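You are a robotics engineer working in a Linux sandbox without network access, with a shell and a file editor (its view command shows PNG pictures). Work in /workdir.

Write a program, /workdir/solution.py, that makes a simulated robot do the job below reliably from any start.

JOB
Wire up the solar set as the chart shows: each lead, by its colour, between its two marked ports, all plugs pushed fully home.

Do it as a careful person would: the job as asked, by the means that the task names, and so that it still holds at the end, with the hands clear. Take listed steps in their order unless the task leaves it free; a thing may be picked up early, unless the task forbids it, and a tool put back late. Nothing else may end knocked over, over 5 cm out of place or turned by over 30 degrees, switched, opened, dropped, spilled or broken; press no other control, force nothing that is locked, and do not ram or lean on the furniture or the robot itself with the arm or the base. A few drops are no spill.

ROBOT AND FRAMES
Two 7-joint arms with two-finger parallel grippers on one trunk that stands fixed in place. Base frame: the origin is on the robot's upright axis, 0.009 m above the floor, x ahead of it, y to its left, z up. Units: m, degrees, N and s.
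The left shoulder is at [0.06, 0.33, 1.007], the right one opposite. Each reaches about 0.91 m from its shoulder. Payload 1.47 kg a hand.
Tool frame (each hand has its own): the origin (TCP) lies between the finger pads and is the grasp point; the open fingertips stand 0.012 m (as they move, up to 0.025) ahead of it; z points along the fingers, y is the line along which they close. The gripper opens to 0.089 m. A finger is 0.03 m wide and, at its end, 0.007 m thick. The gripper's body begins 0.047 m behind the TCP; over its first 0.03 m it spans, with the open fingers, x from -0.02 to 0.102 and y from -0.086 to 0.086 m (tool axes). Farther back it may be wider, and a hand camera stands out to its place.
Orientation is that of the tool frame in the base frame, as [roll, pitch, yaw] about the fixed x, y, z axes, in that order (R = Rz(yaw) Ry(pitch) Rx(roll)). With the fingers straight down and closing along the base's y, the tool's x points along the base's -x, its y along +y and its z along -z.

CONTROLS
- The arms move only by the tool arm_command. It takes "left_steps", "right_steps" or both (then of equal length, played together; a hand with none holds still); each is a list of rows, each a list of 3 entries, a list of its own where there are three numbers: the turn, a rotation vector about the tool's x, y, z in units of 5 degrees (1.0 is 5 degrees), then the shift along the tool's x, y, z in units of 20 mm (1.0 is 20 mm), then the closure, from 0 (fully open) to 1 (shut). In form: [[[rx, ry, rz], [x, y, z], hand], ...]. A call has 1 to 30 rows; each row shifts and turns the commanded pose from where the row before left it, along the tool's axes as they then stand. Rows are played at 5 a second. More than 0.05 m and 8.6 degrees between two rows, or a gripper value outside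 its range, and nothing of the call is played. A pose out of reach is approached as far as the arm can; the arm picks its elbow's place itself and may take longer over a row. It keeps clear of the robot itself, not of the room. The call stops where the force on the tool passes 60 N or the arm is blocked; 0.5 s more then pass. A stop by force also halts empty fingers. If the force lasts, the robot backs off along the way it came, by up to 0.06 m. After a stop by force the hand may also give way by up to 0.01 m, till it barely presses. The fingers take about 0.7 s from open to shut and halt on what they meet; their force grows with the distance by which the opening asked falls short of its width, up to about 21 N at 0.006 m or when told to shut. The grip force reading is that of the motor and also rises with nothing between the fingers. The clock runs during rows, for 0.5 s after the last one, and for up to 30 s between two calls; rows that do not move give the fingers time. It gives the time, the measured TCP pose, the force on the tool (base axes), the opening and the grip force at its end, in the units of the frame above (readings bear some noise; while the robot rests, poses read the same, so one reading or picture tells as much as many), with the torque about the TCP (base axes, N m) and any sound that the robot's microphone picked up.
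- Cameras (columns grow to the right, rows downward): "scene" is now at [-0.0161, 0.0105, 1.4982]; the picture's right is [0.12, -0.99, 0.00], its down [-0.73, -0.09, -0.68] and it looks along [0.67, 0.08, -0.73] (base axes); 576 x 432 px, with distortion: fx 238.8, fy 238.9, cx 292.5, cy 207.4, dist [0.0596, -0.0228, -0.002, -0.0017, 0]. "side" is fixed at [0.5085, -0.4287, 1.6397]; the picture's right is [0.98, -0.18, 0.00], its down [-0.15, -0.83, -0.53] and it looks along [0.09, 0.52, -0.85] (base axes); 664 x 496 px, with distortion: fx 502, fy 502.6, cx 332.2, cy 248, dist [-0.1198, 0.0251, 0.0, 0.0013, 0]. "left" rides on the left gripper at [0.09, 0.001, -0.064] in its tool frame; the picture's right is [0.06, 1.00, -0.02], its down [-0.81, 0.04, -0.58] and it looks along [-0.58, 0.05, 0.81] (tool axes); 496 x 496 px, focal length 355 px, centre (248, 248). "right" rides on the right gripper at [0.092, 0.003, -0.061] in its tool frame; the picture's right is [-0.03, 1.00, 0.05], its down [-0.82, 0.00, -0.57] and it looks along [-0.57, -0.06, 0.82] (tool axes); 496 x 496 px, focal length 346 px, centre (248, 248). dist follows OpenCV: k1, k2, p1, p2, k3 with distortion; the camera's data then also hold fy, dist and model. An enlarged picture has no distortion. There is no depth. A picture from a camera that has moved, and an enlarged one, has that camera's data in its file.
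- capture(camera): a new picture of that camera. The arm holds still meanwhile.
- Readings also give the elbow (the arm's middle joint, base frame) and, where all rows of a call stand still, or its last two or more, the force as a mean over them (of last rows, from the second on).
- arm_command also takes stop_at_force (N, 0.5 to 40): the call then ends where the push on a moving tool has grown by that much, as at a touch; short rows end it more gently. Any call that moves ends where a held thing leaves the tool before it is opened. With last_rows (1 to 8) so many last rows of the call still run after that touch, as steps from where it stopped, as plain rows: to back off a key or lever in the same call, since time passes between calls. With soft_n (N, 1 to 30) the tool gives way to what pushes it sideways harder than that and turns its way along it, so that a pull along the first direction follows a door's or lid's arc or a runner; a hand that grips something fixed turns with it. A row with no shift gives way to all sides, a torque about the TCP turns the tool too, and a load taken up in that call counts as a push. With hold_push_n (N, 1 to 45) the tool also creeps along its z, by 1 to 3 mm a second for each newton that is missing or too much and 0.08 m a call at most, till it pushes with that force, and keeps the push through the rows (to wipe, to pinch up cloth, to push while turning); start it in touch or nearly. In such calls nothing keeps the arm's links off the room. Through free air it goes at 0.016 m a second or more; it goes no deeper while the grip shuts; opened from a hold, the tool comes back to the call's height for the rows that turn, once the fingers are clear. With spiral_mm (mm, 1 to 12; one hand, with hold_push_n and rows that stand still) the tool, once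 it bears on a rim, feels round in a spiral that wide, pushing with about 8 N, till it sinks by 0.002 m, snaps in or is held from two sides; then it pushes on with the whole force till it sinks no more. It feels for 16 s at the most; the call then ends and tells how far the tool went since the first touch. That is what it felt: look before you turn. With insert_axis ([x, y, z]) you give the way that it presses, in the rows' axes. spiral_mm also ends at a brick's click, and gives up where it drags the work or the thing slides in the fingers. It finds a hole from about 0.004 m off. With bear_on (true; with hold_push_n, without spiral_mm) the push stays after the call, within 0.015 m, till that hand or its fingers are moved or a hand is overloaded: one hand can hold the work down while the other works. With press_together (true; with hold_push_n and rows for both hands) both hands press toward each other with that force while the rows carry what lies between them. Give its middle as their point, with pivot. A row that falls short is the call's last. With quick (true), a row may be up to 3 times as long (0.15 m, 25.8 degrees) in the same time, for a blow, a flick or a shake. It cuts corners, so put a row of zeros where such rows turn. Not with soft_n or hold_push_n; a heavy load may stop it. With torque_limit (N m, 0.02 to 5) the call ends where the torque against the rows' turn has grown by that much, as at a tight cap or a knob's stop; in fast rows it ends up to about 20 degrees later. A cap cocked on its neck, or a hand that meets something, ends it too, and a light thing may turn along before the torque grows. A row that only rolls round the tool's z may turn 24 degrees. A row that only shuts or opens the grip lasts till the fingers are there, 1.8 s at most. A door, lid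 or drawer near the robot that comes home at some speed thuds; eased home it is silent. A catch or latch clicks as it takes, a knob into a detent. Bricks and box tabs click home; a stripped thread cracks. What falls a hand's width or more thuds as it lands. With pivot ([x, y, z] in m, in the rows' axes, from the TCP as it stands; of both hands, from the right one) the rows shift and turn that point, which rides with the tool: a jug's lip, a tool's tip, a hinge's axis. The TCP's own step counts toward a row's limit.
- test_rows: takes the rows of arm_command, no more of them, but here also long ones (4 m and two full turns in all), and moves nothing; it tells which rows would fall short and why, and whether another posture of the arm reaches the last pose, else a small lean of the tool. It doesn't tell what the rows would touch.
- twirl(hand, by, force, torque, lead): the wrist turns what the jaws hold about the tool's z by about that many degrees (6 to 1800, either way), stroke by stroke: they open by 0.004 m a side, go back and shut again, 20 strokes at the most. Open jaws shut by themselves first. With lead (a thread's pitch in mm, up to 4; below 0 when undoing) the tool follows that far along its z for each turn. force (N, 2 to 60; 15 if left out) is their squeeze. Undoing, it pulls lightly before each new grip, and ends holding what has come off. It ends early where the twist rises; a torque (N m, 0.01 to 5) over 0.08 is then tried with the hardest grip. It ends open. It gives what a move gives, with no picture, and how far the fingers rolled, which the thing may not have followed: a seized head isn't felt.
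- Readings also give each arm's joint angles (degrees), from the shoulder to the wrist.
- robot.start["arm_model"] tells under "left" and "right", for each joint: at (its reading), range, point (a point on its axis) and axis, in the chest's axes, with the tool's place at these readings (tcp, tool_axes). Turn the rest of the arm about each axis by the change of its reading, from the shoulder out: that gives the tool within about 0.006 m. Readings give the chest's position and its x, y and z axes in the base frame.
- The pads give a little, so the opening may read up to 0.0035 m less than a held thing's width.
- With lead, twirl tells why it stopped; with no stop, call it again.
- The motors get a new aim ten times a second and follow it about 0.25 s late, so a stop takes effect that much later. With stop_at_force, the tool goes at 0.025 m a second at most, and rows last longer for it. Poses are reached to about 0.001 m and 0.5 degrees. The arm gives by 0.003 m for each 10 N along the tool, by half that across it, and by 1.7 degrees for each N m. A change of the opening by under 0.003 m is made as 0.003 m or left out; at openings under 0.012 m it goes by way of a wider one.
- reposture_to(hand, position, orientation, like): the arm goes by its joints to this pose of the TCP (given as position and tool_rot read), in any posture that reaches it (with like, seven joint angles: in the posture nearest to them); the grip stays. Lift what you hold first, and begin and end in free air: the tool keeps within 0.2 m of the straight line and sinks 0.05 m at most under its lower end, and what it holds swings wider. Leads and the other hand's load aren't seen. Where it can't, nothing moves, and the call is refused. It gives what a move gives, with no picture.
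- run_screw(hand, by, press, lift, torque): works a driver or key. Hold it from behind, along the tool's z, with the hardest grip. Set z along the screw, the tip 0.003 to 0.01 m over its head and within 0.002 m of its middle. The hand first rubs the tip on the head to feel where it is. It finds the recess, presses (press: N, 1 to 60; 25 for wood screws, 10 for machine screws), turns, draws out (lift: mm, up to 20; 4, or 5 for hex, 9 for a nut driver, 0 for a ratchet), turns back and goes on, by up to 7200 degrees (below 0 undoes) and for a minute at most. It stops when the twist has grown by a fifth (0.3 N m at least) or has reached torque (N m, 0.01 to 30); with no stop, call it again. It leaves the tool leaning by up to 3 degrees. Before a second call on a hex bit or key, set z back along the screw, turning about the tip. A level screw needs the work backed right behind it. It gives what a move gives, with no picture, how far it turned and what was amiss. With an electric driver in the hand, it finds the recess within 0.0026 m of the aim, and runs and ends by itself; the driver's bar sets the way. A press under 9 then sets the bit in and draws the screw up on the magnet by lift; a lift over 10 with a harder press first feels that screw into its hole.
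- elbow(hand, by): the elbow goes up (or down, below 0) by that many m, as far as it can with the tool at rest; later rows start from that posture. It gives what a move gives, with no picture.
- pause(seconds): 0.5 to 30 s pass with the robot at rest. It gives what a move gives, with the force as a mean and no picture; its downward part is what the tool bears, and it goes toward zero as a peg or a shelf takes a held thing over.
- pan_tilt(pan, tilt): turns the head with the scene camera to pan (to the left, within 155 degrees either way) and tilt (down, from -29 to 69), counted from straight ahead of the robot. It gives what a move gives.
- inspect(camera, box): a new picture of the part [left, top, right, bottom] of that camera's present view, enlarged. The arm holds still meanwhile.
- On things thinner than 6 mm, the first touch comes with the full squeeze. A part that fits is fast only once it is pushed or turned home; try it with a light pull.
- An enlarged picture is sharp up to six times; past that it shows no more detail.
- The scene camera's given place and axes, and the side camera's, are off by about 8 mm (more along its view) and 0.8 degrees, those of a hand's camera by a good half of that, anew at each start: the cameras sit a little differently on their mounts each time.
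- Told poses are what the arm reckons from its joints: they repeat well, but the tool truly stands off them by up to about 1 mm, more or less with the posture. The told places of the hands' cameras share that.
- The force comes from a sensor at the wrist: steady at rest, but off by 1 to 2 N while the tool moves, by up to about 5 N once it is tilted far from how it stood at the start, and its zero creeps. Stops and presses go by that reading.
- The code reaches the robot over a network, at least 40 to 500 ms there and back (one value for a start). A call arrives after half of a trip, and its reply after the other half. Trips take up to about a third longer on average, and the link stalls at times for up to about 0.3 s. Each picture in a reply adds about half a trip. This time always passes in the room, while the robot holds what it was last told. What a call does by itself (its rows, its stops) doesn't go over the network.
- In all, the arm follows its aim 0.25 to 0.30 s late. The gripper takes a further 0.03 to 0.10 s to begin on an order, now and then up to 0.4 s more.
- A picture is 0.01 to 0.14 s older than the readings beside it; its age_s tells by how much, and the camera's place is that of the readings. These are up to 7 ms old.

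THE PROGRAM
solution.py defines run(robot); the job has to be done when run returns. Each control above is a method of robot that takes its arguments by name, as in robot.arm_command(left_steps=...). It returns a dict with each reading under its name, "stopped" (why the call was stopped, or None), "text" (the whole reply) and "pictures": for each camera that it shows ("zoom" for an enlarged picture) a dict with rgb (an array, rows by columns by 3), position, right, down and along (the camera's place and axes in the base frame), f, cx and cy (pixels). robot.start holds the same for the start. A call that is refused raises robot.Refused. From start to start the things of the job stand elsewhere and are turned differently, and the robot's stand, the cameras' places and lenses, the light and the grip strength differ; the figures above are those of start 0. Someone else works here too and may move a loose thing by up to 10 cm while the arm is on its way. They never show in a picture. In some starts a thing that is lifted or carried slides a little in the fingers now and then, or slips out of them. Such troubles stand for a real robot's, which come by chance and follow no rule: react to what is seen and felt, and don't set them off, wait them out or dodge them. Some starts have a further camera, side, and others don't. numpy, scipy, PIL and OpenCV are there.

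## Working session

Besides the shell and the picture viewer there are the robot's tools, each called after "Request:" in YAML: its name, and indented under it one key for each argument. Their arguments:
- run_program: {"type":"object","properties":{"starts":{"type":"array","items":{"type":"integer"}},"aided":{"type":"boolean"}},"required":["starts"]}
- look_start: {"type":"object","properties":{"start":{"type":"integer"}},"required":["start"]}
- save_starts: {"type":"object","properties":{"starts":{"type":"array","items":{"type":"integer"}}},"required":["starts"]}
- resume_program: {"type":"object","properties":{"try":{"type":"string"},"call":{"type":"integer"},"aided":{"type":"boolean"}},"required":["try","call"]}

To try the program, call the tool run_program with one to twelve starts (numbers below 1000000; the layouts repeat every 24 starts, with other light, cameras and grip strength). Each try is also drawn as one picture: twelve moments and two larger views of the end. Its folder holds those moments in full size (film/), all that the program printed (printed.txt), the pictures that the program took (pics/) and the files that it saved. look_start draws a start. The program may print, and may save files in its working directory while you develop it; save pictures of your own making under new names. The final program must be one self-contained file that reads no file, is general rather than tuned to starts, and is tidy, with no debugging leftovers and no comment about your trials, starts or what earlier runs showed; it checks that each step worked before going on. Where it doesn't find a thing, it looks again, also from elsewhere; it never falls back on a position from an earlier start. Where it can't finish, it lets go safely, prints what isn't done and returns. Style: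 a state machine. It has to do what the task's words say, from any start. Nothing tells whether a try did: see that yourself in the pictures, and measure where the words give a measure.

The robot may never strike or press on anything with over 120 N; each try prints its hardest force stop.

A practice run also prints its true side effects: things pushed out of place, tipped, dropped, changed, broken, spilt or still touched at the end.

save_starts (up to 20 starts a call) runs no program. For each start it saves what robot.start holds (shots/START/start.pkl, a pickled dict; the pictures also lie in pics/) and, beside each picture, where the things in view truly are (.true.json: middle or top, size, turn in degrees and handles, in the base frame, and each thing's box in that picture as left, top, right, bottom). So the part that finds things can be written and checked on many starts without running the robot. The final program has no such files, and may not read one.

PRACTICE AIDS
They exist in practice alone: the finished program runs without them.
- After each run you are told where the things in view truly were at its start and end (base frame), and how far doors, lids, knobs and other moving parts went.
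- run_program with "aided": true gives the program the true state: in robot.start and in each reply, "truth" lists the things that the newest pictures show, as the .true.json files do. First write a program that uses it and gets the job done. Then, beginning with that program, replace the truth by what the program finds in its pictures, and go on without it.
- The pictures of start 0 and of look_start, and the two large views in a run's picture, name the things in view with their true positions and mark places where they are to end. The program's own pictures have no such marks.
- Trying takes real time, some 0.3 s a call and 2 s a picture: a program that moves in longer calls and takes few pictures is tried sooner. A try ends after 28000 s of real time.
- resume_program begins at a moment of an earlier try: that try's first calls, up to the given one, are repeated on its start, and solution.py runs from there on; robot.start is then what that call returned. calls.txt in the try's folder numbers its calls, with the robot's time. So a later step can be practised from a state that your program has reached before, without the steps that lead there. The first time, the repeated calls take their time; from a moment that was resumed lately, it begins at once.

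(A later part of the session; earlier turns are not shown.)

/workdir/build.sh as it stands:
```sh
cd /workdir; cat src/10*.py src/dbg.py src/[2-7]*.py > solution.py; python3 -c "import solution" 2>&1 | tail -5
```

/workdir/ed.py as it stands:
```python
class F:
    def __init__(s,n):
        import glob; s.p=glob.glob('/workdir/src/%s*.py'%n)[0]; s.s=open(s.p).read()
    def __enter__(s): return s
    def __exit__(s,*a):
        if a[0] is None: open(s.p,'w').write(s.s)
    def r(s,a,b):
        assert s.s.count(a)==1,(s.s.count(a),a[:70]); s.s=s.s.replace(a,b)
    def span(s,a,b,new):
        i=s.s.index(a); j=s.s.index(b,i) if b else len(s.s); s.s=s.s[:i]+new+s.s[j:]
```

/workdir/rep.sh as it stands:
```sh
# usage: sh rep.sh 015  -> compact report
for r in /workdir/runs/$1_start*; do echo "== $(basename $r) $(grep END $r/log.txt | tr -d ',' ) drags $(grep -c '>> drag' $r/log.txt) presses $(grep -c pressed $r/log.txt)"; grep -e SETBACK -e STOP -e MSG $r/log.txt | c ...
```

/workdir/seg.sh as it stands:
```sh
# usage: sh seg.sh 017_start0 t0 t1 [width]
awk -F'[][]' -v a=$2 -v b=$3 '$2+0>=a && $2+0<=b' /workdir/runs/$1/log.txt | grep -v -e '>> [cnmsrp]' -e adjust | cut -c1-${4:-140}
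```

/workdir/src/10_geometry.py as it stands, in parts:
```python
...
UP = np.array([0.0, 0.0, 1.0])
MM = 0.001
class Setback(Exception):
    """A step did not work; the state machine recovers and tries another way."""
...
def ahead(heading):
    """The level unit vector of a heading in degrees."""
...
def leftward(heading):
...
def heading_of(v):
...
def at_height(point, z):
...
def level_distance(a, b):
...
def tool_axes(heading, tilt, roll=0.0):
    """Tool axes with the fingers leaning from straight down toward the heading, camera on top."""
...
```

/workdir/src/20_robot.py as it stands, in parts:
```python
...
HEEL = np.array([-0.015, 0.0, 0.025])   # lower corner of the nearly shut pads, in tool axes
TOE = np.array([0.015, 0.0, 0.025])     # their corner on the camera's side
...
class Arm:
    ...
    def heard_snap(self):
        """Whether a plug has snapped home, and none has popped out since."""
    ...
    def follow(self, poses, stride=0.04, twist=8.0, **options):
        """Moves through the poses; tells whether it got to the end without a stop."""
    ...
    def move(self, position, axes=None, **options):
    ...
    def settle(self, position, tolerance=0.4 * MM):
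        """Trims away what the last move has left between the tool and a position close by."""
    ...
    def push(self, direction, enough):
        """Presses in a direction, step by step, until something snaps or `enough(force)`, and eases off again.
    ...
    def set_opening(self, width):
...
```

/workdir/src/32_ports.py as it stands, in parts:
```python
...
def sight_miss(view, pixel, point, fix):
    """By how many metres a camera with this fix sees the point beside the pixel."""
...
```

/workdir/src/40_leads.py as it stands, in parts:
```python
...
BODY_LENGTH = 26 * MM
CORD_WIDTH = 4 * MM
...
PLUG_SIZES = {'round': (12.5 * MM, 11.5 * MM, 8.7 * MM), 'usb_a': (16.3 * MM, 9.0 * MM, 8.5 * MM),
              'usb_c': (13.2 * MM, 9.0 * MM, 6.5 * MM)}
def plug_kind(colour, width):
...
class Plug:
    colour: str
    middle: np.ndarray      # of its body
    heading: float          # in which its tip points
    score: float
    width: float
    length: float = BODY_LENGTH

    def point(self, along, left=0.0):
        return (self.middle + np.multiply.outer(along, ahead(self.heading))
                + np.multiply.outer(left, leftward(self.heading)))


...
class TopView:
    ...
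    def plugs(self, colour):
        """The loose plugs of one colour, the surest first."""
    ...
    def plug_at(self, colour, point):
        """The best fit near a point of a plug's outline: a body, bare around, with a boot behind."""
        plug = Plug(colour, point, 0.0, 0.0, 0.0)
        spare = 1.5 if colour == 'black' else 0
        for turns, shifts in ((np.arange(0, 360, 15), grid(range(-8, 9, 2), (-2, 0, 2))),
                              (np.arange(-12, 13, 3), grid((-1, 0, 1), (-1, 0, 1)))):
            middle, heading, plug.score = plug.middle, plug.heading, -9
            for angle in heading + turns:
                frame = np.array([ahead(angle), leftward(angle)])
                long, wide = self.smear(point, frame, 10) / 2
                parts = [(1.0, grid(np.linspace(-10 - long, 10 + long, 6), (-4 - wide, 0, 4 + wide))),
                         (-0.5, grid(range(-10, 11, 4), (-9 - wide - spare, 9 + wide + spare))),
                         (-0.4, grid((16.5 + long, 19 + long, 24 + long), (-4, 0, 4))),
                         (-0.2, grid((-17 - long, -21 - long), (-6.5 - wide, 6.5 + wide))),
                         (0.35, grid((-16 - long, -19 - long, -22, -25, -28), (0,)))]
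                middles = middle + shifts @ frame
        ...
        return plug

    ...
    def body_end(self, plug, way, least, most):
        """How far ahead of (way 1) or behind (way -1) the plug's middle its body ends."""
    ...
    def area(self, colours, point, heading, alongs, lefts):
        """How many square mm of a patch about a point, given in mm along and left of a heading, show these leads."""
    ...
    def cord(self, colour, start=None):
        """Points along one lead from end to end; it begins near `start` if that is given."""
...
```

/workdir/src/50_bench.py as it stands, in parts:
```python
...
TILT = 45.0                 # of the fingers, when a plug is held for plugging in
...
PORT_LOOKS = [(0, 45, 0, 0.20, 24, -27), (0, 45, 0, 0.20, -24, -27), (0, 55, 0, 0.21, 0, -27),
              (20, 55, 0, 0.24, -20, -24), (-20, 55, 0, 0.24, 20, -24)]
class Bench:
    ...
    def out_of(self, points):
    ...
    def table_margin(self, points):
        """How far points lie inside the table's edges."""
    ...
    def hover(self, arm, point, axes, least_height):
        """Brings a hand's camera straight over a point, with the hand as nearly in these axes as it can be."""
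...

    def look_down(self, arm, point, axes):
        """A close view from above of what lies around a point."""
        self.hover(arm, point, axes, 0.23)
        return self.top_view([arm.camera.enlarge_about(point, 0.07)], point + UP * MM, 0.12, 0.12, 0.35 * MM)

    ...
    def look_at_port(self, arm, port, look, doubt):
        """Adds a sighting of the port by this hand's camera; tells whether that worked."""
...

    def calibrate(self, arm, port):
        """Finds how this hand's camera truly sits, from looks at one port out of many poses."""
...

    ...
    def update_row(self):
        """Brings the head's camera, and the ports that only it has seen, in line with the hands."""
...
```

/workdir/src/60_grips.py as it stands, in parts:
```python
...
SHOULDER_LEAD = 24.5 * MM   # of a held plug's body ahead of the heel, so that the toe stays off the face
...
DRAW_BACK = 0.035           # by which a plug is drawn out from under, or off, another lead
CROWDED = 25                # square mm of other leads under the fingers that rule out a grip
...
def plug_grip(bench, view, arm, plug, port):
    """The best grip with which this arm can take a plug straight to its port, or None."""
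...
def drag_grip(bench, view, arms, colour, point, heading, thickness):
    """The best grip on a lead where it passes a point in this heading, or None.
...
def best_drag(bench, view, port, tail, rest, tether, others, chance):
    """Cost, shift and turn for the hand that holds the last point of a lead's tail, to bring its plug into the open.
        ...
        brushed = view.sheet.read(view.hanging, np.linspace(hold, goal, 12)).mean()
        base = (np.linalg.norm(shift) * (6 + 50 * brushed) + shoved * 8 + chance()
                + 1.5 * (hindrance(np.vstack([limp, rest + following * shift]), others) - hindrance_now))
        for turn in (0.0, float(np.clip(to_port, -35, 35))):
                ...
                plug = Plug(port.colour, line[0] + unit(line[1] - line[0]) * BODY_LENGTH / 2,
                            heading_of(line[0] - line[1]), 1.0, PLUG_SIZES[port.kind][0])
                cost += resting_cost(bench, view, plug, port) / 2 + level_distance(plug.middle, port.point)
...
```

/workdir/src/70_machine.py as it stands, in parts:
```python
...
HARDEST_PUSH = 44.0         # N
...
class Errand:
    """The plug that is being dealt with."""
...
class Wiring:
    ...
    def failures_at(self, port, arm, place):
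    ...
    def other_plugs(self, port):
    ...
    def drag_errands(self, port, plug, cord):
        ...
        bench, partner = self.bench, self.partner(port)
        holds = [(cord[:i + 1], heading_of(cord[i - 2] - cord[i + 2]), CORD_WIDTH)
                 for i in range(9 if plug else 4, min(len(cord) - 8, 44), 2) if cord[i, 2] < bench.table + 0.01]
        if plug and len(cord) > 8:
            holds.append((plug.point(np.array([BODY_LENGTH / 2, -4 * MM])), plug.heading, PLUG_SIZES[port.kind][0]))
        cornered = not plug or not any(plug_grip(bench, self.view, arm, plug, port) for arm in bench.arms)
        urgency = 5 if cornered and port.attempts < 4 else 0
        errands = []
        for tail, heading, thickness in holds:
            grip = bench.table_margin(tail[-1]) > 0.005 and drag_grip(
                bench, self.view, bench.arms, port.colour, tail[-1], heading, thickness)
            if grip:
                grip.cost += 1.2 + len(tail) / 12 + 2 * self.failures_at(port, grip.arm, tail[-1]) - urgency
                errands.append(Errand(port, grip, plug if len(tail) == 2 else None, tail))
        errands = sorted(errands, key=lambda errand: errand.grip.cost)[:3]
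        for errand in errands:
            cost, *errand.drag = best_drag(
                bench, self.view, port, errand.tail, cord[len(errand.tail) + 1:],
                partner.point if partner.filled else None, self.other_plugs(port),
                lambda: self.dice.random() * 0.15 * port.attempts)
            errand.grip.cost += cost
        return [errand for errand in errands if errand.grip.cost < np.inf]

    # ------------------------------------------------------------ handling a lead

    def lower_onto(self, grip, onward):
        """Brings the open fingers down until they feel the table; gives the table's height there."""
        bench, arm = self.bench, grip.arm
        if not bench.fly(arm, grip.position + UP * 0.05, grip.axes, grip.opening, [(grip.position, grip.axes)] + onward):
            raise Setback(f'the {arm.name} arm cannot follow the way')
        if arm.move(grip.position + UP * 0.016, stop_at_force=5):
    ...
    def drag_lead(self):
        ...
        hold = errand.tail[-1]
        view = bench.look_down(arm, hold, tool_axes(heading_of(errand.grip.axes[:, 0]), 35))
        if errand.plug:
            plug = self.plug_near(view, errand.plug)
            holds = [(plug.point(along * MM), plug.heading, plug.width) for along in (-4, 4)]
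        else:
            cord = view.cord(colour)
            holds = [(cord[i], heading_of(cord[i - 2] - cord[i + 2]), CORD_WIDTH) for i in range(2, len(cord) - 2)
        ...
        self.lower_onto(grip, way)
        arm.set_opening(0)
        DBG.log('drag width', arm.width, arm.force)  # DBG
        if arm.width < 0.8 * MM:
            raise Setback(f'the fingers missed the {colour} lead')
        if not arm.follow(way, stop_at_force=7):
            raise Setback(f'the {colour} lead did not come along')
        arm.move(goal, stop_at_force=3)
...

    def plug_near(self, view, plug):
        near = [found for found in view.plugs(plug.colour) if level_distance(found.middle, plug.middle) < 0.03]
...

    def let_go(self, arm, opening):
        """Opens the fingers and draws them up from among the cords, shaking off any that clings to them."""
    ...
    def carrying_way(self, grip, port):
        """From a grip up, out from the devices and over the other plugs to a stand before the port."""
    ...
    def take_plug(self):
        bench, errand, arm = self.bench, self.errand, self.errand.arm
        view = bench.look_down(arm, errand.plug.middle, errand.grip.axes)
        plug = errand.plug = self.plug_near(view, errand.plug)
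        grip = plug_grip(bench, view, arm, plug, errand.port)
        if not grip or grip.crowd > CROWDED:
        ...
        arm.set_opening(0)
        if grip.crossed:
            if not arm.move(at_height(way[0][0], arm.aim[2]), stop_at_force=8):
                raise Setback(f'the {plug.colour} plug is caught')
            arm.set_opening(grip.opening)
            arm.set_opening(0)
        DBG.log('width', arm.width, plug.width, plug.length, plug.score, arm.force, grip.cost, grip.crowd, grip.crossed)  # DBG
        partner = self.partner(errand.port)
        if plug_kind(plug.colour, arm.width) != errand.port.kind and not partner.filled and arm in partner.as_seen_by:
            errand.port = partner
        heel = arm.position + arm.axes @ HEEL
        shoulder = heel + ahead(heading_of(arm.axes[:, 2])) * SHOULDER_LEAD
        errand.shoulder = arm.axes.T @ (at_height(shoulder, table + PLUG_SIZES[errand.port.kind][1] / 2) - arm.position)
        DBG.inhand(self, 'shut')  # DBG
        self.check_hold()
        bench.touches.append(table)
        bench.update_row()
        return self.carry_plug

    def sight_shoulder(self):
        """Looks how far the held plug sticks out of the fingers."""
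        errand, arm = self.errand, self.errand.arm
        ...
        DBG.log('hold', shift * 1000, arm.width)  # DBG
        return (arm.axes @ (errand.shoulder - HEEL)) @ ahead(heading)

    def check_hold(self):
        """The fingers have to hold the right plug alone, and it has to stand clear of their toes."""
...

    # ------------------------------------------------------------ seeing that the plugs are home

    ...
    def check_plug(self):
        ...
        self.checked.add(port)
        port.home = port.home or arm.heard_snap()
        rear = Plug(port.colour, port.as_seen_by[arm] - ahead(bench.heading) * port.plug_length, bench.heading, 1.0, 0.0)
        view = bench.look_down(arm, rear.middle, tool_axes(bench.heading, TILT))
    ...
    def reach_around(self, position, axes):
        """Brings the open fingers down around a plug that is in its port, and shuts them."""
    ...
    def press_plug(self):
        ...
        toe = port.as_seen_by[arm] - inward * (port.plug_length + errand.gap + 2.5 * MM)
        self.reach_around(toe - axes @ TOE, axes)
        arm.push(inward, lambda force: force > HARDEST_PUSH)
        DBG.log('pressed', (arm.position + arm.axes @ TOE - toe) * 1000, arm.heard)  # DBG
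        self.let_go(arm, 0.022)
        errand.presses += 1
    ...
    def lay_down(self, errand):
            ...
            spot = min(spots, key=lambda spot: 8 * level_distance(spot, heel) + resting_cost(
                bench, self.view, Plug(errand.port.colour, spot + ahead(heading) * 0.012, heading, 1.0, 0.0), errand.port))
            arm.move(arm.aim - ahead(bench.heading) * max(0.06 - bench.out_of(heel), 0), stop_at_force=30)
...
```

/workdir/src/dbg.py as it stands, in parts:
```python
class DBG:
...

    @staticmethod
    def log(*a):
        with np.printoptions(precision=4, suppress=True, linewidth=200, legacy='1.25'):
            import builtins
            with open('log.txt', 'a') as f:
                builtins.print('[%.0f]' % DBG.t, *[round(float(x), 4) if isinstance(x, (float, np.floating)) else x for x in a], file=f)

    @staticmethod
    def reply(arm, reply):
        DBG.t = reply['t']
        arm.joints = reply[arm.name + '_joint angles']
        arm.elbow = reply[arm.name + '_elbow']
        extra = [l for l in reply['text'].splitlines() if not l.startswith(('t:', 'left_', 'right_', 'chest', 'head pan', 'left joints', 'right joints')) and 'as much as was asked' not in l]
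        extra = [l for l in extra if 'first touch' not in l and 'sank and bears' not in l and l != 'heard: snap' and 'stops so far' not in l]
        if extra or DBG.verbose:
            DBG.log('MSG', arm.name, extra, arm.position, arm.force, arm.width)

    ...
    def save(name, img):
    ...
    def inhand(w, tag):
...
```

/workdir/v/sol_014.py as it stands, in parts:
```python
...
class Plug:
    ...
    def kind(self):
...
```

View /tmp/m.png

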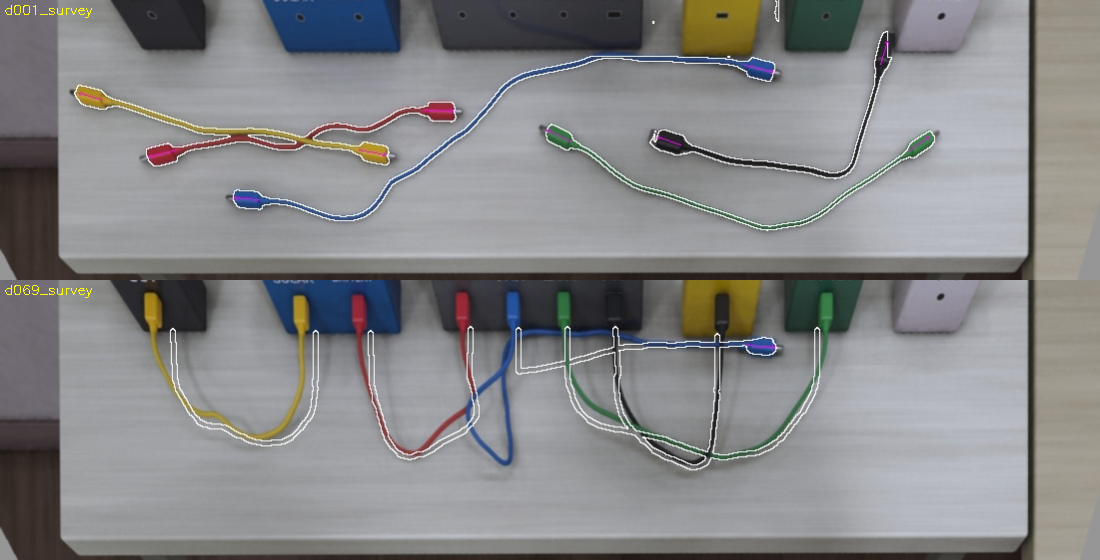

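```bash
cd /workdir && python3 - <<'E'
from ed import F
with F('50') as f:
    f.r("""    def calibrate(self, arm, port):""","""    def shows_empty(self, arm, port):
        \"\"\"Whether the opening of a port that this hand has measured can be seen, with no plug in it.\"\"\"
        for look in PORT_LOOKS[:2]:
            if self.look_at_port(arm, port, look, 0.006):
                _, view, pixel = self.sightings[arm].pop()
                if np.linalg.norm(sight_miss(view, pixel, port.as_seen_by[arm], arm.camera.fix)) < 2 * MM:
                    return True
        return False

    def calibrate(self, arm, port):""")
    f.r("""    def look_down(self, arm, point, axes):
        \"\"\"A close view from above of what lies around a point.\"\"\"
        self.hover(arm, point, axes, 0.23)
""","""    def look_down(self, arm, point, axes, height=0.23):
        \"\"\"A close view from above of what lies around a point.\"\"\"
        self.hover(arm, point, axes, height)
""")
with F('60') as f:
    f.r("""        base = (np.linalg.norm(shift) * (6 + 50 * brushed) + shoved * 8 + chance()
""","""        hugging = np.clip((0.045 - bench.out_of(limp)) / 0.03, 0, 1).sum()
        base = (np.linalg.norm(shift) * (6 + 50 * brushed) + shoved * 8 + 0.7 * hugging + chance()
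""")
with F('70') as f:
    f.span("        holds = [(cord[:i + 1], heading_of(cord[i - 2]","    # ------------------------------------------------------------ handling a lead",'''        holds = [(cord[:i + 1], heading_of(cord[i - 2] - cord[i + 2]), CORD_WIDTH)
                 for i in range(9 if plug else 4, len(cord) - 8, 2) if cord[i, 2] < bench.table + 0.01]
        if plug and len(cord) > 8:
            body = plug.point(np.array([BODY_LENGTH / 2, -4 * MM]))
            holds.insert(0, (body, plug.heading, PLUG_SIZES[port.kind][0]))
        errands = []
        for tail, heading, thickness in holds:
            if len(tail) > 44 and len(errands) > 2:
                break
            grip = bench.table_margin(tail[-1]) > 0.005 and drag_grip(
                bench, self.view, bench.arms, port.colour, tail[-1], heading, thickness)
            if grip:
                grip.cost += 1.2 + len(tail) / 12 + 2 * self.failures_at(port, grip.arm, tail[-1])
                errands.append(Errand(port, grip, plug if len(tail) == 2 else None, tail))
        errands = sorted(errands, key=lambda errand: errand.grip.cost)[:3]
        cornered = plug and not any(plug_grip(bench, self.view, arm, plug, port) for arm in bench.arms)
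        for errand in errands:
            cost, *errand.drag = best_drag(
                bench, self.view, port, errand.tail, cord[len(errand.tail) + 1:],
                partner.point if partner.filled else None, self.other_plugs(port),
                lambda: self.dice.random() * 0.15 * port.attempts)
            errand.grip.cost += cost
            if cornered and port.attempts < 5 and errand.grip.crowd < CROWDED:
                errand.grip.cost = errand.grip.cost / 5 - 3
            elif not plug and port.attempts < 4:
                errand.grip.cost -= 4
        return [errand for errand in errands if errand.grip.cost < np.inf]

''')
    f.r("""        view = bench.look_down(arm, hold, tool_axes(heading_of(errand.grip.axes[:, 0]), 35))
        if errand.plug:
            plug = self.plug_near(view, errand.plug)
            holds = [(plug.point(along * MM), plug.heading, plug.width) for along in (-4, 4)]
        else:
""","""        axes = tool_axes(heading_of(errand.grip.axes[:, 0]), 35)
        if errand.plug:
            view, plug = self.look_at_plug(axes)
            holds = [(plug.point(along * MM), plug.heading, plug.width) for along in (-4, 4)]
        else:
            view = bench.look_down(arm, hold, axes)
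""")
    f.r("""        if not arm.follow(way, stop_at_force=7):
""","""        arm.move(arm.aim + UP * 3 * MM)
        if not arm.follow(way, stop_at_force=7):
""")
    f.span("    def plug_near(self, view, plug):","    def let_go(",'''    def look_at_plug(self, axes):
        """A close view of the errand's plug, and the plug as it lies now."""
        arm, plug = self.errand.arm, self.errand.plug
        aside = tool_axes(heading_of(plug.middle - arm.kinematics.shoulder), 15)
        for pose in ((axes, 0.23), (aside, 0.32)):
            view = self.bench.look_down(arm, plug.middle, *pose)
            near = [found for found in view.plugs(plug.colour) if level_distance(found.middle, plug.middle) < 0.03]
            DBG.near(self, view, near)  # DBG
            if near:
                return view, near[0]
        raise Setback(f'the {plug.colour} plug is no longer where it was seen')

''')
    f.r("""        view = bench.look_down(arm, errand.plug.middle, errand.grip.axes)
        plug = errand.plug = self.plug_near(view, errand.plug)
""","""        view, plug = self.look_at_plug(errand.grip.axes)
        errand.plug = plug
""")
    f.span("""        arm.set_opening(0)
        if grip.crossed:""","""        DBG.inhand(self, 'shut')""",'''        if grip.crossed:
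            self.draw_back()
        for regrip in (True, True, False):
            error = self.shut_on_plug(table) - SHOULDER_LEAD
            if not (regrip and abs(error) > 2 * MM):
                break
            arm.set_opening(grip.opening)
            arm.move(arm.aim + ahead(heading_of(grip.axes[:, 0])) * error, stride=2 * MM, stop_at_force=10)
        DBG.log('width', arm.width, plug.width, plug.length, plug.score, arm.force, grip.cost, grip.crowd, grip.crossed)  # DBG
''')
    f.r("""        self.check_hold()
        bench.touches.append(table)
        bench.update_row()
        return self.carry_plug
""","""        self.check_hold(error)
        bench.touches.append(table)
        bench.update_row()
        return self.carry_plug

    def draw_back(self):
        \"\"\"Slides the plug between the fingers back from under another lead, or off it, and lets it settle.\"\"\"
        grip, arm = self.errand.grip, self.errand.arm
        goal = arm.aim - ahead(heading_of(grip.axes[:, 0])) * DRAW_BACK
        arm.set_opening(0)
        arm.move(arm.aim + UP * 1.5 * MM)
        if not arm.move(goal + UP * 1.5 * MM, stop_at_force=8):
            raise Setback(f'the {self.errand.port.colour} plug is caught')
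        arm.move(goal)
        arm.set_opening(grip.opening)

    def shut_on_plug(self, table):
        \"\"\"Shuts the fingers on the plug on the table; gives how far it sticks out of them.\"\"\"
        errand, arm, partner = self.errand, self.errand.arm, self.partner(self.errand.port)
        arm.set_opening(0)
        if plug_kind(partner.colour, arm.width) != errand.port.kind and not partner.filled:
            errand.port = partner if arm in partner.as_seen_by else errand.port
        self.check_width()
        shoulder = arm.position + arm.axes @ HEEL + ahead(heading_of(arm.axes[:, 2])) * SHOULDER_LEAD
        errand.shoulder = arm.axes.T @ (at_height(shoulder, table + PLUG_SIZES[errand.port.kind][1] / 2) - arm.position)
        return self.sight_shoulder()
""")
    f.r("""            error = self.shut_on_plug(table) - SHOULDER_LEAD
""","""            error = self.shut_on_plug(table)
""")
    f.r("gives how far it sticks out of them.","gives how much too far it sticks out of them.")
    f.r('''"""Looks how far the held plug sticks out of the fingers."""''','''"""Looks by how much the held plug sticks out of the fingers farther than it should."""''')
    f.r("""        return (arm.axes @ (errand.shoulder - HEEL)) @ ahead(heading)
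""","""        return (arm.axes @ (errand.shoulder - HEEL)) @ ahead(heading) - SHOULDER_LEAD
""")
    f.span("    def check_hold(self):","    # ------------------------------------------------------------ seeing that",'''    def check_width(self):
        port, width = self.errand.port, self.errand.arm.width
        if abs(width / PLUG_SIZES[port.kind][0] - 1) > 0.15 or plug_kind(port.colour, width) != port.kind:
            DBG.log('bad width', width)  # DBG
            raise Setback(f'the fingers are not shut on the {port.colour} plug alone')

    def check_hold(self, error=None):
        """The fingers have to hold the right plug alone, and it has to stand clear of their toes."""
        self.check_width()
        if not -3 * MM < (self.sight_shoulder() if error is None else error) < 4 * MM:
            raise Setback(f'the {self.errand.port.colour} plug does not sit well in the fingers')

    def carry_plug(self):
        errand, arm = self.errand, self.errand.arm
        arm.move(arm.aim + UP * 4 * MM)
        if not arm.follow(self.carrying_way(errand.grip, errand.port)[1:], stop_at_force=8):
            raise Setback(f'the {errand.port.colour} plug did not come along')
        DBG.inhand(self, 'carried')  # DBG
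        self.check_hold()
        return self.push_plug

    def push_plug(self):
        """Pushes the held plug home; where its tip meets the rim, it tries again a little to one side."""
        bench, errand, arm, port = self.bench, self.errand, self.errand.arm, self.errand.port
        inward, axes, tip = ahead(bench.heading), tool_axes(bench.heading, TILT), PLUG_SIZES[port.kind][2]

        def gap(position):
            return (port.as_seen_by[arm] - position - axes @ errand.shoulder) @ inward

        def enough(force):
            outside, toe_on_face = gap(arm.position) > tip - 2.7 * MM, gap(arm.position) < -3 * MM
            return force > (most_on_rim if outside else 25 if toe_on_face else HARDEST_PUSH)

        for left, up, most_on_rim in ((0, 1, 17), (0, 3.5, 17), (0, -2, 17), (3, 1, 17), (-3, 1, 17), (0, 1, 35)):
            before = (port.as_seen_by[arm] - axes @ errand.shoulder - inward * (tip + 3 * MM)
                      + (leftward(bench.heading) * left + UP * up) * MM)
            arm.follow([(at_height(before - inward * 3 * MM, arm.aim[2]), axes), (before, axes)], 0.006)
            arm.settle(before)
            DBG.begin(port, gap)  # DBG
            reached = arm.push(inward, enough)
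            DBG.log('pushed', gap(reached) * 1000, arm.heard)  # DBG
            if not arm.heard_snap():
                self.sight_shoulder()
            if arm.heard_snap() or gap(reached) < tip - 3.5 * MM:
                port.filled, port.plugged_by, port.plug_length = True, arm, errand.plug.length
                self.let_go(arm, arm.width + 0.01)
                DBG.inhand(self, 'left')  # DBG
                return self.check_plug
            arm.move(before - inward * 3 * MM, stride=2 * MM)
            self.check_hold()
        del port.as_seen_by[arm]
        bench.sightings[arm] = [sighting for sighting in bench.sightings[arm] if sighting[0] is not port]
        raise Setback(f'the {port.colour} plug did not go into {port}')

''')
    f.span("        port.home = port.home or arm.heard_snap()\n","        bench.update_row()\n        if port.home or not",'''        snapped = arm.heard_snap()
        rear = Plug(port.colour, port.as_seen_by[arm] - ahead(bench.heading) * port.plug_length, bench.heading)
        view = bench.look_down(arm, rear.middle, tool_axes(bench.heading, TILT))
        DBG.near(self, view, [])  # DBG
        body = view.area([port.colour], rear.middle, rear.heading, range(-2, 14), range(-4, 5))
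        gap = errand.gap = view.body_end(rear, -1, -3 * MM, 8 * MM)
        port.filled = snapped and body > 60 or not bench.shows_empty(arm, port)
        DBG.log('gap', port, port.filled, body, gap * 1000, snapped)  # DBG
        seen = port.filled and (body > 60 or port.colour == 'black')
        if snapped or errand.presses:
            port.home = seen and gap < (2.5 if snapped else 1.2) * MM
            port.plug_length += gap * port.home
        else:
            port.home = port.home and seen and gap < 0.9 * MM
''')
    f.r("""        self.reach_around(toe - axes @ TOE, axes)
        arm.push(inward, lambda force: force > HARDEST_PUSH)
""","""        self.reach_around(toe - axes @ TOE, axes)
        DBG.begin(port, lambda p: (toe - axes @ TOE - p) @ inward)  # DBG
        arm.push(inward, lambda force: force > HARDEST_PUSH)
""")
    f.r("heading, 1.0, 0.0), errand.port))","heading), errand.port))")
with F('40') as f:
    f.r("""    score: float
    width: float
""","""    score: float = 0.0
    width: float = 0.0
""")
    f.r("Plug(colour, point, 0.0, 0.0, 0.0)","Plug(colour, point, 0.0)")
with F('60') as f:
    f.r("heading_of(line[0] - line[1]), 1.0, PLUG_SIZES[port.kind][0])","heading_of(line[0] - line[1]))")
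with F('dbg') as f:
    f.span("    @staticmethod\n    def step(","    @staticmethod\n    def save(",'''    @staticmethod
    def begin(port, gap):
        DBG.gap = gap
        DBG.p0 = None
        with open('steps.txt', 'a') as f:
            f.write('\\n[%.0f] %s %s:' % (DBG.t, port.device.split()[1][:3] + port.label[:3], port.kind[-1]))

    @staticmethod
    def step(arm, d, f0):
        if DBG.p0 is None: DBG.p0 = arm.position
        o = (arm.position - DBG.p0) * 1000
        with open('steps.txt', 'a') as f:
            f.write(' %.1f/%.0fN(%.0f,%.0f)%s' % (DBG.gap(arm.position) * 1000, (f0 - arm.force) @ d, o @ np.cross(UP, d), o[2], '*' * arm.heard_snap()))

''')
E
sh build.sh; cd exp; python3 plan.py 3 2>&1 | tail -8 | cut -c1-300
```

```text
('choose', [('yellow', 'SOLAR', 'l', 'T', 4.2), ('yellow', 'OUT', 'l', 'T', 4.0), ('red', 'CHARGE', 'l', 'T', 2.0), ('red', 'BATTERY', 'l', 'T', 4.5), ('blue', 'POWER', 'r', 'T', 11.1), ('blue', 'FAN', 'l', 'T', 6.7), ('blue', 'FAN', 'r', 'T', 7.9), ('green', 'POWER', 'l', 'T', 5.5), ('green', 'POWE
start0 1.7
('choose', [('yellow', 'SOLAR', 'r', 2, 4.2), ('yellow', 'SOLAR', 'r', 10, -2.2), ('yellow', 'SOLAR', 'r', 44, -1.2), ('yellow', 'OUT', 'r', 'T', 4.6), ('red', 'CHARGE', 'r', 'T', 6.7), ('red', 'BATTERY', 'r', 'T', 4.7), ('blue', 'POWER', 'r', 56, -0.1), ('blue', 'POWER', 'r', 54, -0.1), ('blue', 'P
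start5 2.8
('choose', [('yellow', 'SOLAR', 'l', 'T', 2.5), ('yellow', 'OUT', 'l', 'T', 1.3), ('red', 'CHARGE', 'l', 'T', 4.8), ('red', 'CHARGE', 'r', 'T', 7.4), ('red', 'BATTERY', 'l', 20, -2.3), ('red', 'BATTERY', 'l', 10, -2.1), ('red', 'BATTERY', 'l', 18, -2.2), ('blue', 'POWER', 'r', 10, -2.4), ('blue', 'P
start1 2.2
```

```bash
cd /workdir && python3 - <<'E'
from ed import F
with F('70') as f:
    f.r("""        snapped = arm.heard_snap()
""","""        snapped = arm.heard_snap()
        port.home = port.home or snapped
""")
E
sh build.sh
```

```text
(no output)
```

Request:
run_program:
  starts: [29,25,27,31,33,36]
  aided: true

```text
start 29: the program ran to its end; ended at 660 s after 589 calls; force stops 0; side effects: yellow lead a on the floor; yellow lead b on the floor; blue lead a on the floor; blue lead b on the floor; picture: runs/019_start29/film.png
truly, at the start (base frame, m): yellow lead middle [0.747, -0.101, 0.737]; yellow plug middle [0.854, -0.004, 0.738], turned -49.0 degrees; yellow plug middle [0.645, -0.204, 0.739], turned 136.0 degrees; red lead middle [0.702, -0.159, 0.738]; red plug middle [0.765, -0.03, 0.738], turned -21.0 degrees; red plug middle [0.641, -0.286, 0.738], turned 143.0 degrees; blue lead middle [0.603, -0.325, 0.735]; blue plug middle [0.672, -0.066, 0.738], turned -29.0 degrees; blue plug middle [0.492, -0.57, 0.738], turned 132.0 degrees; green lead middle [0.404, -0.484, 0.735]; green plug middle [0.553, -0.366, 0.738], turned -62.0 degrees; green plug middle [0.341, -0.659, 0.738], turned 178.0 degrees; black lead middle [0.405, -0.564, 0.735]; black plug middle [0.486, -0.456, 0.736], turned -51.0 degrees; black plug middle [0.437, -0.682, 0.737], turned -138.0 degrees
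truly, at the end (base frame, m): yellow lead middle [0.476, -0.009, -0.003]; yellow plug middle [0.383, 0.102, -0.002], turned -140.0 degrees; yellow plug middle [0.573, -0.117, -0.002], turned 45.0 degrees; red lead middle [0.631, -0.256, 0.76]; red plug middle [0.722, -0.254, 0.77], turned -125.0 degrees; red plug middle [0.667, -0.337, 0.769], turned -126.0 degrees; blue lead middle [0.505, -0.249, -0.004]; blue plug middle [0.323, -0.33, -0.002], turned -102.0 degrees; blue plug middle [0.459, -0.041, -0.001], turned -143.0 degrees; green lead middle [0.471, -0.472, 0.752]; green plug middle [0.612, -0.417, 0.769], turned -125.0 degrees; green plug middle [0.467, -0.622, 0.769], turned -125.0 degrees; black lead middle [0.482, -0.454, 0.765]; black plug middle [0.584, -0.456, 0.77], turned -125.0 degrees; black plug middle [0.517, -0.534, 0.775], turned -125.0 degrees
Not done: the yellow lead is not home in SOLAR PANEL OUT.
Not done: the yellow lead is not home in CHARGE CONTROLLER SOLAR.
Not done: the blue lead is not home in HOUSE BATTERY FAN.
Not done: the blue lead is not home in CABIN FAN POWER.

start 25: the program ran to its end; ended at 1207 s after 1030 calls; force stops 0; side effects: none; picture: runs/019_start25/film.png
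truly, at the start (base frame, m): yellow lead middle [0.609, 0.244, 0.751]; yellow plug middle [0.611, 0.386, 0.754], turned -17.0 degrees; yellow plug middle [0.642, 0.103, 0.754], turned -161.0 degrees; red lead middle [0.666, 0.139, 0.751]; red plug middle [0.716, 0.27, 0.754], turned -33.0 degrees; red plug middle [0.653, 0.001, 0.754], turned -164.0 degrees; blue lead middle [0.624, -0.083, 0.75]; blue plug middle [0.556, 0.194, 0.754], turned 14.0 degrees; blue plug middle [0.69, -0.361, 0.754], turned -167.0 degrees; green lead middle [0.612, -0.204, 0.752]; green plug middle [0.642, -0.012, 0.754], turned 11.0 degrees; green plug middle [0.6, -0.396, 0.754], turned -166.0 degrees; black lead middle [0.623, -0.283, 0.751]; black plug middle [0.665, -0.144, 0.753], turned -26.0 degrees; black plug middle [0.643, -0.423, 0.752], turned -160.0 degrees
truly, at the end (base frame, m): yellow lead middle [0.623, 0.251, 0.778]; yellow plug middle [0.695, 0.322, 0.786], turned -89.0 degrees; yellow plug middle [0.696, 0.181, 0.786], turned -90.0 degrees; red lead middle [0.623, 0.085, 0.774]; red plug middle [0.697, 0.124, 0.785], turned -89.0 degrees; red plug middle [0.7, 0.026, 0.786], turned -89.0 degrees; blue lead middle [0.611, -0.22, 0.763]; blue plug middle [0.701, -0.023, 0.786], turned -89.0 degrees; blue plug middle [0.707, -0.433, 0.786], turned -89.0 degrees; green lead middle [0.619, -0.2, 0.769]; green plug middle [0.702, -0.073, 0.786], turned -88.0 degrees; green plug middle [0.705, -0.323, 0.786], turned -90.0 degrees; black lead middle [0.614, -0.21, 0.763]; black plug middle [0.703, -0.122, 0.786], turned -89.0 degrees; black plug middle [0.612, -0.348, 0.752], turned -166.0 degrees
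Not done: the black lead is not home in WEATHER RADIO POWER.

start 27: the program ran to its end; ended at 1385 s after 921 calls; force stops 0; side effects: none; picture: runs/019_start27/film.png
truly, at the start (base frame, m): yellow lead middle [0.661, -0.147, 0.753]; yellow plug middle [0.755, -0.041, 0.756], turned -44.0 degrees; yellow plug middle [0.582, -0.257, 0.756], turned 114.0 degrees; red lead middle [0.676, -0.16, 0.753]; red plug middle [0.769, -0.068, 0.756], turned -62.0 degrees; red plug middle [0.649, -0.295, 0.756], turned 179.0 degrees; blue lead middle [0.452, -0.344, 0.751]; blue plug middle [0.589, -0.161, 0.756], turned -97.0 degrees; blue plug middle [0.287, -0.533, 0.756], turned 111.0 degrees; green lead middle [0.396, -0.523, 0.752]; green plug middle [0.532, -0.381, 0.756], turned -33.0 degrees; green plug middle [0.239, -0.643, 0.756], turned 129.0 degrees; black lead middle [0.401, -0.559, 0.752]; black plug middle [0.522, -0.475, 0.754], turned -60.0 degrees; black plug middle [0.325, -0.679, 0.754], turned 166.0 degrees
truly, at the end (base frame, m): yellow lead middle [0.73, -0.113, 0.776]; yellow plug middle [0.831, -0.1, 0.789], turned -127.0 degrees; yellow plug middle [0.745, -0.211, 0.789], turned -128.0 degrees; red lead middle [0.623, -0.242, 0.78]; red plug middle [0.709, -0.258, 0.789], turned -128.0 degrees; red plug middle [0.653, -0.332, 0.789], turned -128.0 degrees; blue lead middle [0.44, -0.477, 0.773]; blue plug middle [0.621, -0.373, 0.789], turned -128.0 degrees; blue plug middle [0.37, -0.699, 0.789], turned -128.0 degrees; green lead middle [0.453, -0.457, 0.771]; green plug middle [0.589, -0.414, 0.789], turned -128.0 degrees; green plug middle [0.437, -0.611, 0.789], turned -128.0 degrees; black lead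 middle [0.464, -0.446, 0.773]; black plug middle [0.558, -0.455, 0.789], turned -128.0 degrees; black plug middle [0.497, -0.531, 0.789], turned -128.0 degrees

start 31: the program ran to its end; ended at 1131 s after 965 calls; force stops 0; side effects: none; picture: runs/019_start31/film.png
truly, at the start (base frame, m): yellow lead middle [0.669, 0.198, 0.752]; yellow plug middle [0.684, 0.32, 0.752], turned -47.0 degrees; yellow plug middle [0.665, 0.075, 0.751], turned 131.0 degrees; red lead middle [0.645, 0.322, 0.748]; red plug middle [0.638, 0.467, 0.751], turned 3.0 degrees; red plug middle [0.652, 0.177, 0.751], turned -177.0 degrees; blue lead middle [0.559, 0.034, 0.748]; blue plug middle [0.613, 0.312, 0.751], turned -16.0 degrees; blue plug middle [0.525, -0.245, 0.751], turned -174.0 degrees; green lead middle [0.611, -0.126, 0.748]; green plug middle [0.635, 0.047, 0.751], turned -60.0 degrees; green plug middle [0.59, -0.321, 0.751], turned 174.0 degrees; black lead middle [0.618, -0.239, 0.751]; black plug middle [0.681, -0.111, 0.75], turned -46.0 degrees; black plug middle [0.63, -0.379, 0.75], turned -161.0 degrees
truly, at the end (base frame, m): yellow lead middle [0.632, 0.316, 0.778]; yellow plug middle [0.691, 0.411, 0.783], turned -88.0 degrees; yellow plug middle [0.69, 0.27, 0.783], turned -88.0 degrees; red lead middle [0.615, 0.168, 0.774]; red plug middle [0.691, 0.213, 0.784], turned -89.0 degrees; red plug middle [0.694, 0.116, 0.783], turned -89.0 degrees; blue lead middle [0.592, -0.138, 0.76]; blue plug middle [0.694, 0.066, 0.783], turned -88.0 degrees; blue plug middle [0.697, -0.343, 0.784], turned -90.0 degrees; green lead middle [0.613, -0.117, 0.764]; green plug middle [0.695, 0.017, 0.784], turned -89.0 degrees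; green plug middle [0.696, -0.233, 0.784], turned -90.0 degrees; black lead middle [0.616, -0.089, 0.775]; black plug middle [0.695, -0.033, 0.784], turned -90.0 degrees; black plug middle [0.694, -0.133, 0.783], turned -90.0 degrees

start 33: the program ran to its end; ended at 1302 s after 924 calls; force stops 0; side effects: none; picture: runs/019_start33/film.png
truly, at the start (base frame, m): yellow lead middle [0.709, 0.275, 0.74]; yellow plug middle [0.706, 0.412, 0.742], turned 28.0 degrees; yellow plug middle [0.682, 0.134, 0.742], turned 176.0 degrees; red lead middle [0.609, 0.29, 0.74]; red plug middle [0.669, 0.418, 0.742], turned -33.0 degrees; red plug middle [0.611, 0.152, 0.742], turned -159.0 degrees; blue lead middle [0.559, 0.051, 0.739]; blue plug middle [0.55, 0.314, 0.742], turned -29.0 degrees; blue plug middle [0.563, -0.222, 0.742], turned 174.0 degrees; green lead middle [0.61, -0.204, 0.739]; green plug middle [0.646, -0.009, 0.742], turned -12.0 degrees; green plug middle [0.628, -0.396, 0.742], turned -158.0 degrees; black lead middle [0.703, -0.081, 0.739]; black plug middle [0.649, 0.05, 0.741], turned 39.0 degrees; black plug middle [0.686, -0.223, 0.741], turned 154.0 degrees
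truly, at the end (base frame, m): yellow lead middle [0.643, 0.37, 0.764]; yellow plug middle [0.712, 0.432, 0.774], turned -89.0 degrees; yellow plug middle [0.71, 0.291, 0.774], turned -90.0 degrees; red lead middle [0.635, 0.188, 0.765]; red plug middle [0.711, 0.235, 0.774], turned -90.0 degrees; red plug middle [0.713, 0.136, 0.774], turned -90.0 degrees; blue lead middle [0.613, -0.119, 0.751]; blue plug middle [0.713, 0.087, 0.774], turned -89.0 degrees; blue plug middle [0.713, -0.322, 0.774], turned -90.0 degrees; green lead middle [0.63, -0.089, 0.754]; green plug middle [0.713, 0.038, 0.774], turned -89.0 degrees; green plug middle [0.713, -0.212, 0.774], turned -90.0 degrees; black lead middle [0.631, -0.066, 0.767]; black plug middle [0.713, -0.01, 0.774], turned -89.0 degrees; black plug middle [0.708, -0.112, 0.776], turned -89.0 degrees

start 36: the program ran to its end; ended at 1804 s after 1358 calls; force stops 0; side effects: none; picture: runs/019_start36/film.png
truly, at the start (base frame, m): yellow lead middle [0.622, 0.076, 0.743]; yellow plug middle [0.645, 0.215, 0.745], turned 2.0 degrees; yellow plug middle [0.612, -0.067, 0.745], turned 179.0 degrees; red lead middle [0.662, 0.075, 0.743]; red plug middle [0.71, 0.212, 0.745], turned -16.0 degrees; red plug middle [0.627, -0.067, 0.745], turned 172.0 degrees; blue lead middle [0.598, -0.109, 0.742]; blue plug middle [0.566, 0.175, 0.745], turned 7.0 degrees; blue plug middle [0.613, -0.395, 0.745], turned -177.0 degrees; green lead middle [0.587, -0.359, 0.742]; green plug middle [0.599, -0.16, 0.745], turned -6.0 degrees; green plug middle [0.527, -0.545, 0.745], turned 142.0 degrees; black lead middle [0.632, -0.399, 0.742]; black plug middle [0.655, -0.251, 0.744], turned -9.0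 degrees; black plug middle [0.609, -0.548, 0.744], turned 171.0 degrees
truly, at the end (base frame, m): yellow lead middle [0.656, 0.137, 0.766]; yellow plug middle [0.738, 0.2, 0.779], turned -98.0 degrees; yellow plug middle [0.717, 0.062, 0.779], turned -98.0 degrees; red lead middle [0.625, -0.026, 0.769]; red plug middle [0.708, 0.003, 0.779], turned -98.0 degrees; red plug middle [0.695, -0.09, 0.778], turned -98.0 degrees; blue lead middle [0.569, -0.31, 0.756]; blue plug middle [0.687, -0.14, 0.778], turned -99.0 degrees; blue plug middle [0.626, -0.546, 0.778], turned -99.0 degrees; green lead middle [0.578, -0.305, 0.759]; green plug middle [0.68, -0.191, 0.779], turned -98.0 degrees; green plug middle [0.643, -0.436, 0.779], turned -101.0 degrees; black lead middle [0.55, -0.254, 0.757]; black plug middle [0.672, -0.241, 0.779], turned -99.0 degrees; black plug middle [0.543, -0.352, 0.747], turned -147.0 degrees
Not done: the black lead is not home in WEATHER RADIO POWER.
```

```bash
cd /workdir && sh seg.sh 019_start29 70 330 150 | grep -v -e choose -e TRUE | head -50; python3 mont.py /tmp/m.png 2 700 $(ls runs/019_start29/d*survey.jpg | head -8)
```

```text
[76] pic 1
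[76] >> drag_lead ('CHARGE CONTROLLER SOLAR', 'right')
[84] drag 10 [0.2033 0.1019 0.006 ] [0.0833 0.1205 0.006 ] turn 0 skew 0 tilt 20 crowd 0
[93] touch 1.9551 0.7323 [0.  0.3 0.2] True
[95] drag width 0.0032 [ 0.  -0.1  0. ]
[113] pic 3
[113] >> drag_lead ('WEATHER RADIO POWER', 'right')
[121] drag 14 [-0.3226  0.048   0.006 ] [-0.2926  0.0967  0.006 ] turn 0 skew -0 tilt 40 crowd 0
[130] touch 2.3831 0.7327 [ 0.1 -0.3 -0.1] True
[131] drag width 0.0029 [ 0.  -0.6 -0.1]
[147] pic 5
[147] >> drag_lead ('CABIN FAN POWER', 'right')
[155] drag 56 [0.0465 0.0388 0.006 ] [0.1665 0.1811 0.006 ] turn 0 skew 0 tilt 40 crowd 0
[164] touch 2.275 0.7326 [-0.1 -0.1  0. ] True
[165] drag width 0.0029 [ 0.  -0.3 -0.1]
[181] MSG right ['heard: thud, thud'] [ 0.5675 -0.1505  0.8601] [-0.1 -0.2  0. ] 0.0168
[187] pic 7
[204] >> take_plug ('HOUSE BATTERY USB', 'right')
[222] touch 1.5056 0.7323 [-0.2 -0.2 -0.2] True
[225] hold -0.6751 0.0159
[225] width 0.0159 0.0154 0.0254 1.0 [-0.2 -0.3 -0.5] 0.0 0.0 False
[232] hold 0.0037 0.0159
[242] push [-17.8   5.7   2. ] ['heard: snap']
[243] pushed -0.1045 ['heard: snap']
[251] gap HOUSE BATTERY USB True 140.0 -0.0978 True
[256] pic 10
[256] >> take_plug ('WEATHER RADIO POWER', 'right')
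[272] touch 0.2123 0.7325 [-0.4 -0.2  0.5] True
[275] hold 0.2261 0.0139
[275] width 0.0139 0.0134 0.0292 1.0 [0.2 0.2 0.1] 0.0 0.0 False
[284] hold -0.1695 0.0139
[293] push [-19.6  12.    6.5] ['heard: snap']
[295] pushed 0.2584 ['heard: snap']
[302] gap WEATHER RADIO POWER True 142.0 0.1784 True
[307] pic 13
[318] >> take_plug ('HOUSE BATTERY LAMP', 'right')
```

View /tmp/m.png

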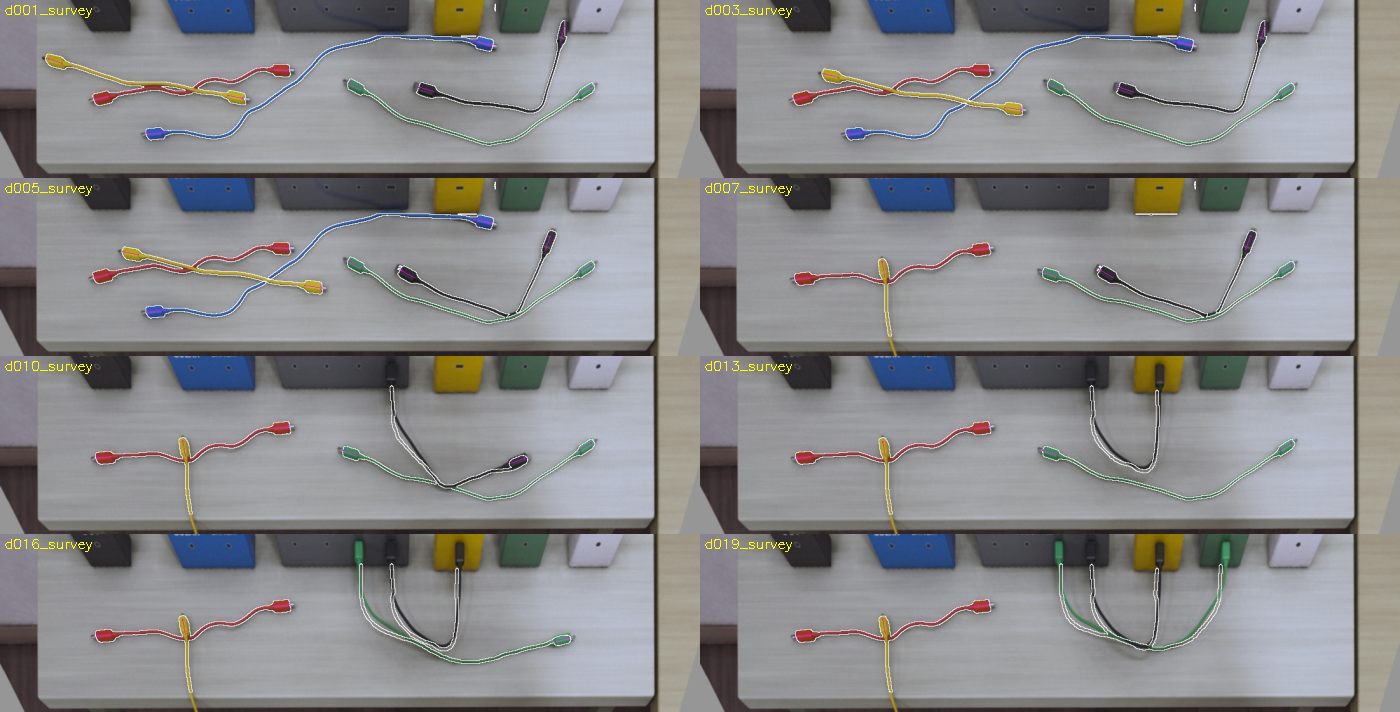

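```bash
cd /workdir && sh rep.sh 019 120 30 | grep -v 'STOP' ; python3 mont.py /tmp/m.png 2 750 $(ls runs/019_start25/d*survey.jpg | head -1) $(ls runs/019_start36/d*survey.jpg | head -1) $(ls runs/019_start25/d*survey.jpg | tail -1)  $(ls runs/019_start36/d*survey.jpg | tail -1)
```

```text
== 019_start25 [1206] END [1 3 2 3 1 1 3 12 1 2] [1 1 1 1 1 1 1 0 1 1] 49.0222 drags 15 presses 0
[270] SETBACK there is no room beside the red plug
[451] SETBACK there is no room beside the black plug
[761] SETBACK the black plug is no longer where it was seen
[775] SETBACK the black plug is no longer where it was seen
[793] SETBACK there is no room beside the yellow plug
[955] SETBACK the black lead cannot be taken where it was seen
[969] SETBACK the black lead cannot be taken where it was seen
[983] SETBACK the black lead cannot be taken where it was seen
[996] SETBACK the black lead cannot be taken where it was seen
[1010] SETBACK the black lead cannot be taken where it was seen
[1032] SETBACK the fingers did not come down on the table
[1054] SETBACK the black lead cannot be taken where it was seen
[1071] SETBACK the black plug is no longer where it was seen
[1082] SETBACK the black lead cannot be taken where it was seen
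[1095] SETBACK the black lead cannot be taken where it was seen
== 019_start27 [1382] END [1 4 1 1 1 1 1 2 1 1] [1 1 1 1 1 1 1 1 1 1] 26.2672 drags 3 presses 0
[574] SETBACK the fingers are not shut on the black plug alone
== 019_start29 [660] END [0 1 1 1 0 1 1 2 1 1] [0 0 1 1 0 1 1 1 1 0] 26.5674 drags 3 presses 0
[181] MSG right ['heard: thud, thud'] [ 0.5675 -0.1505  0.8601] [-0.1 -0.2  0. ] 0.0168
[477] MSG right ['heard: thud, thud'] [ 0.673  -0.2213  0.8129] [ 0.4  0.  -0.1] 0.0119
== 019_start31 [1130] END [2 2 8 1 3 1 1 1 1 1] [1 1 1 1 1 1 1 1 1 1] 34.5885 drags 6 presses 0
[498] SETBACK there is no room beside the red plug
[735] SETBACK there is no room beside the blue plug
[857] SETBACK the red plug did not come along
[881] SETBACK there is no room beside the red plug
[931] SETBACK there is no room beside the red plug
== 019_start33 [1300] END [2 4 1 2 1 1 1 4 1 1] [1 1 1 1 1 1 1 1 1 1] 36.1966 drags 6 presses 0
[305] MSG right ['stopped in row 4 (right hand): the held thing left the tool; the commanded pose is now the measured on
[305] SETBACK the red lead did not come along
[554] SETBACK there is no room beside the yellow plug
[1056] SETBACK there is no room beside the black plug
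== 019_start36 [1802] END [1 1 3 3 2 4 2 12 1 1] [1 1 1 1 1 1 1 0 1 1] 58.6296 drags 13 presses 2
[446] SETBACK there is no room beside the black plug
[471] SETBACK there is no room beside the red plug
[605] SETBACK there is no room beside the green plug
[632] SETBACK the fingers did not come down on the table
[899] SETBACK there is no room beside the red plug
[1135] SETBACK the black plug is no longer where it was seen
[1153] SETBACK the black plug is no longer where it was seen
[1207] SETBACK there is no room beside the black plug
[1222] SETBACK the black lead cannot be taken where it was seen
[1247] SETBACK the fingers did not come down on the table
[1279] SETBACK the fingers did not come down on the table
[1309] SETBACK the fingers did not come down on the table
[1351] SETBACK the black lead did not come along
[1570] SETBACK the blue plug does not go home in HOUSE BATTERY FAN
[1572] MSG right ['heard: pop'] [ 0.6348 -0.1314  0.8024] [-0.1  0.5  0.5] 0.0128
```

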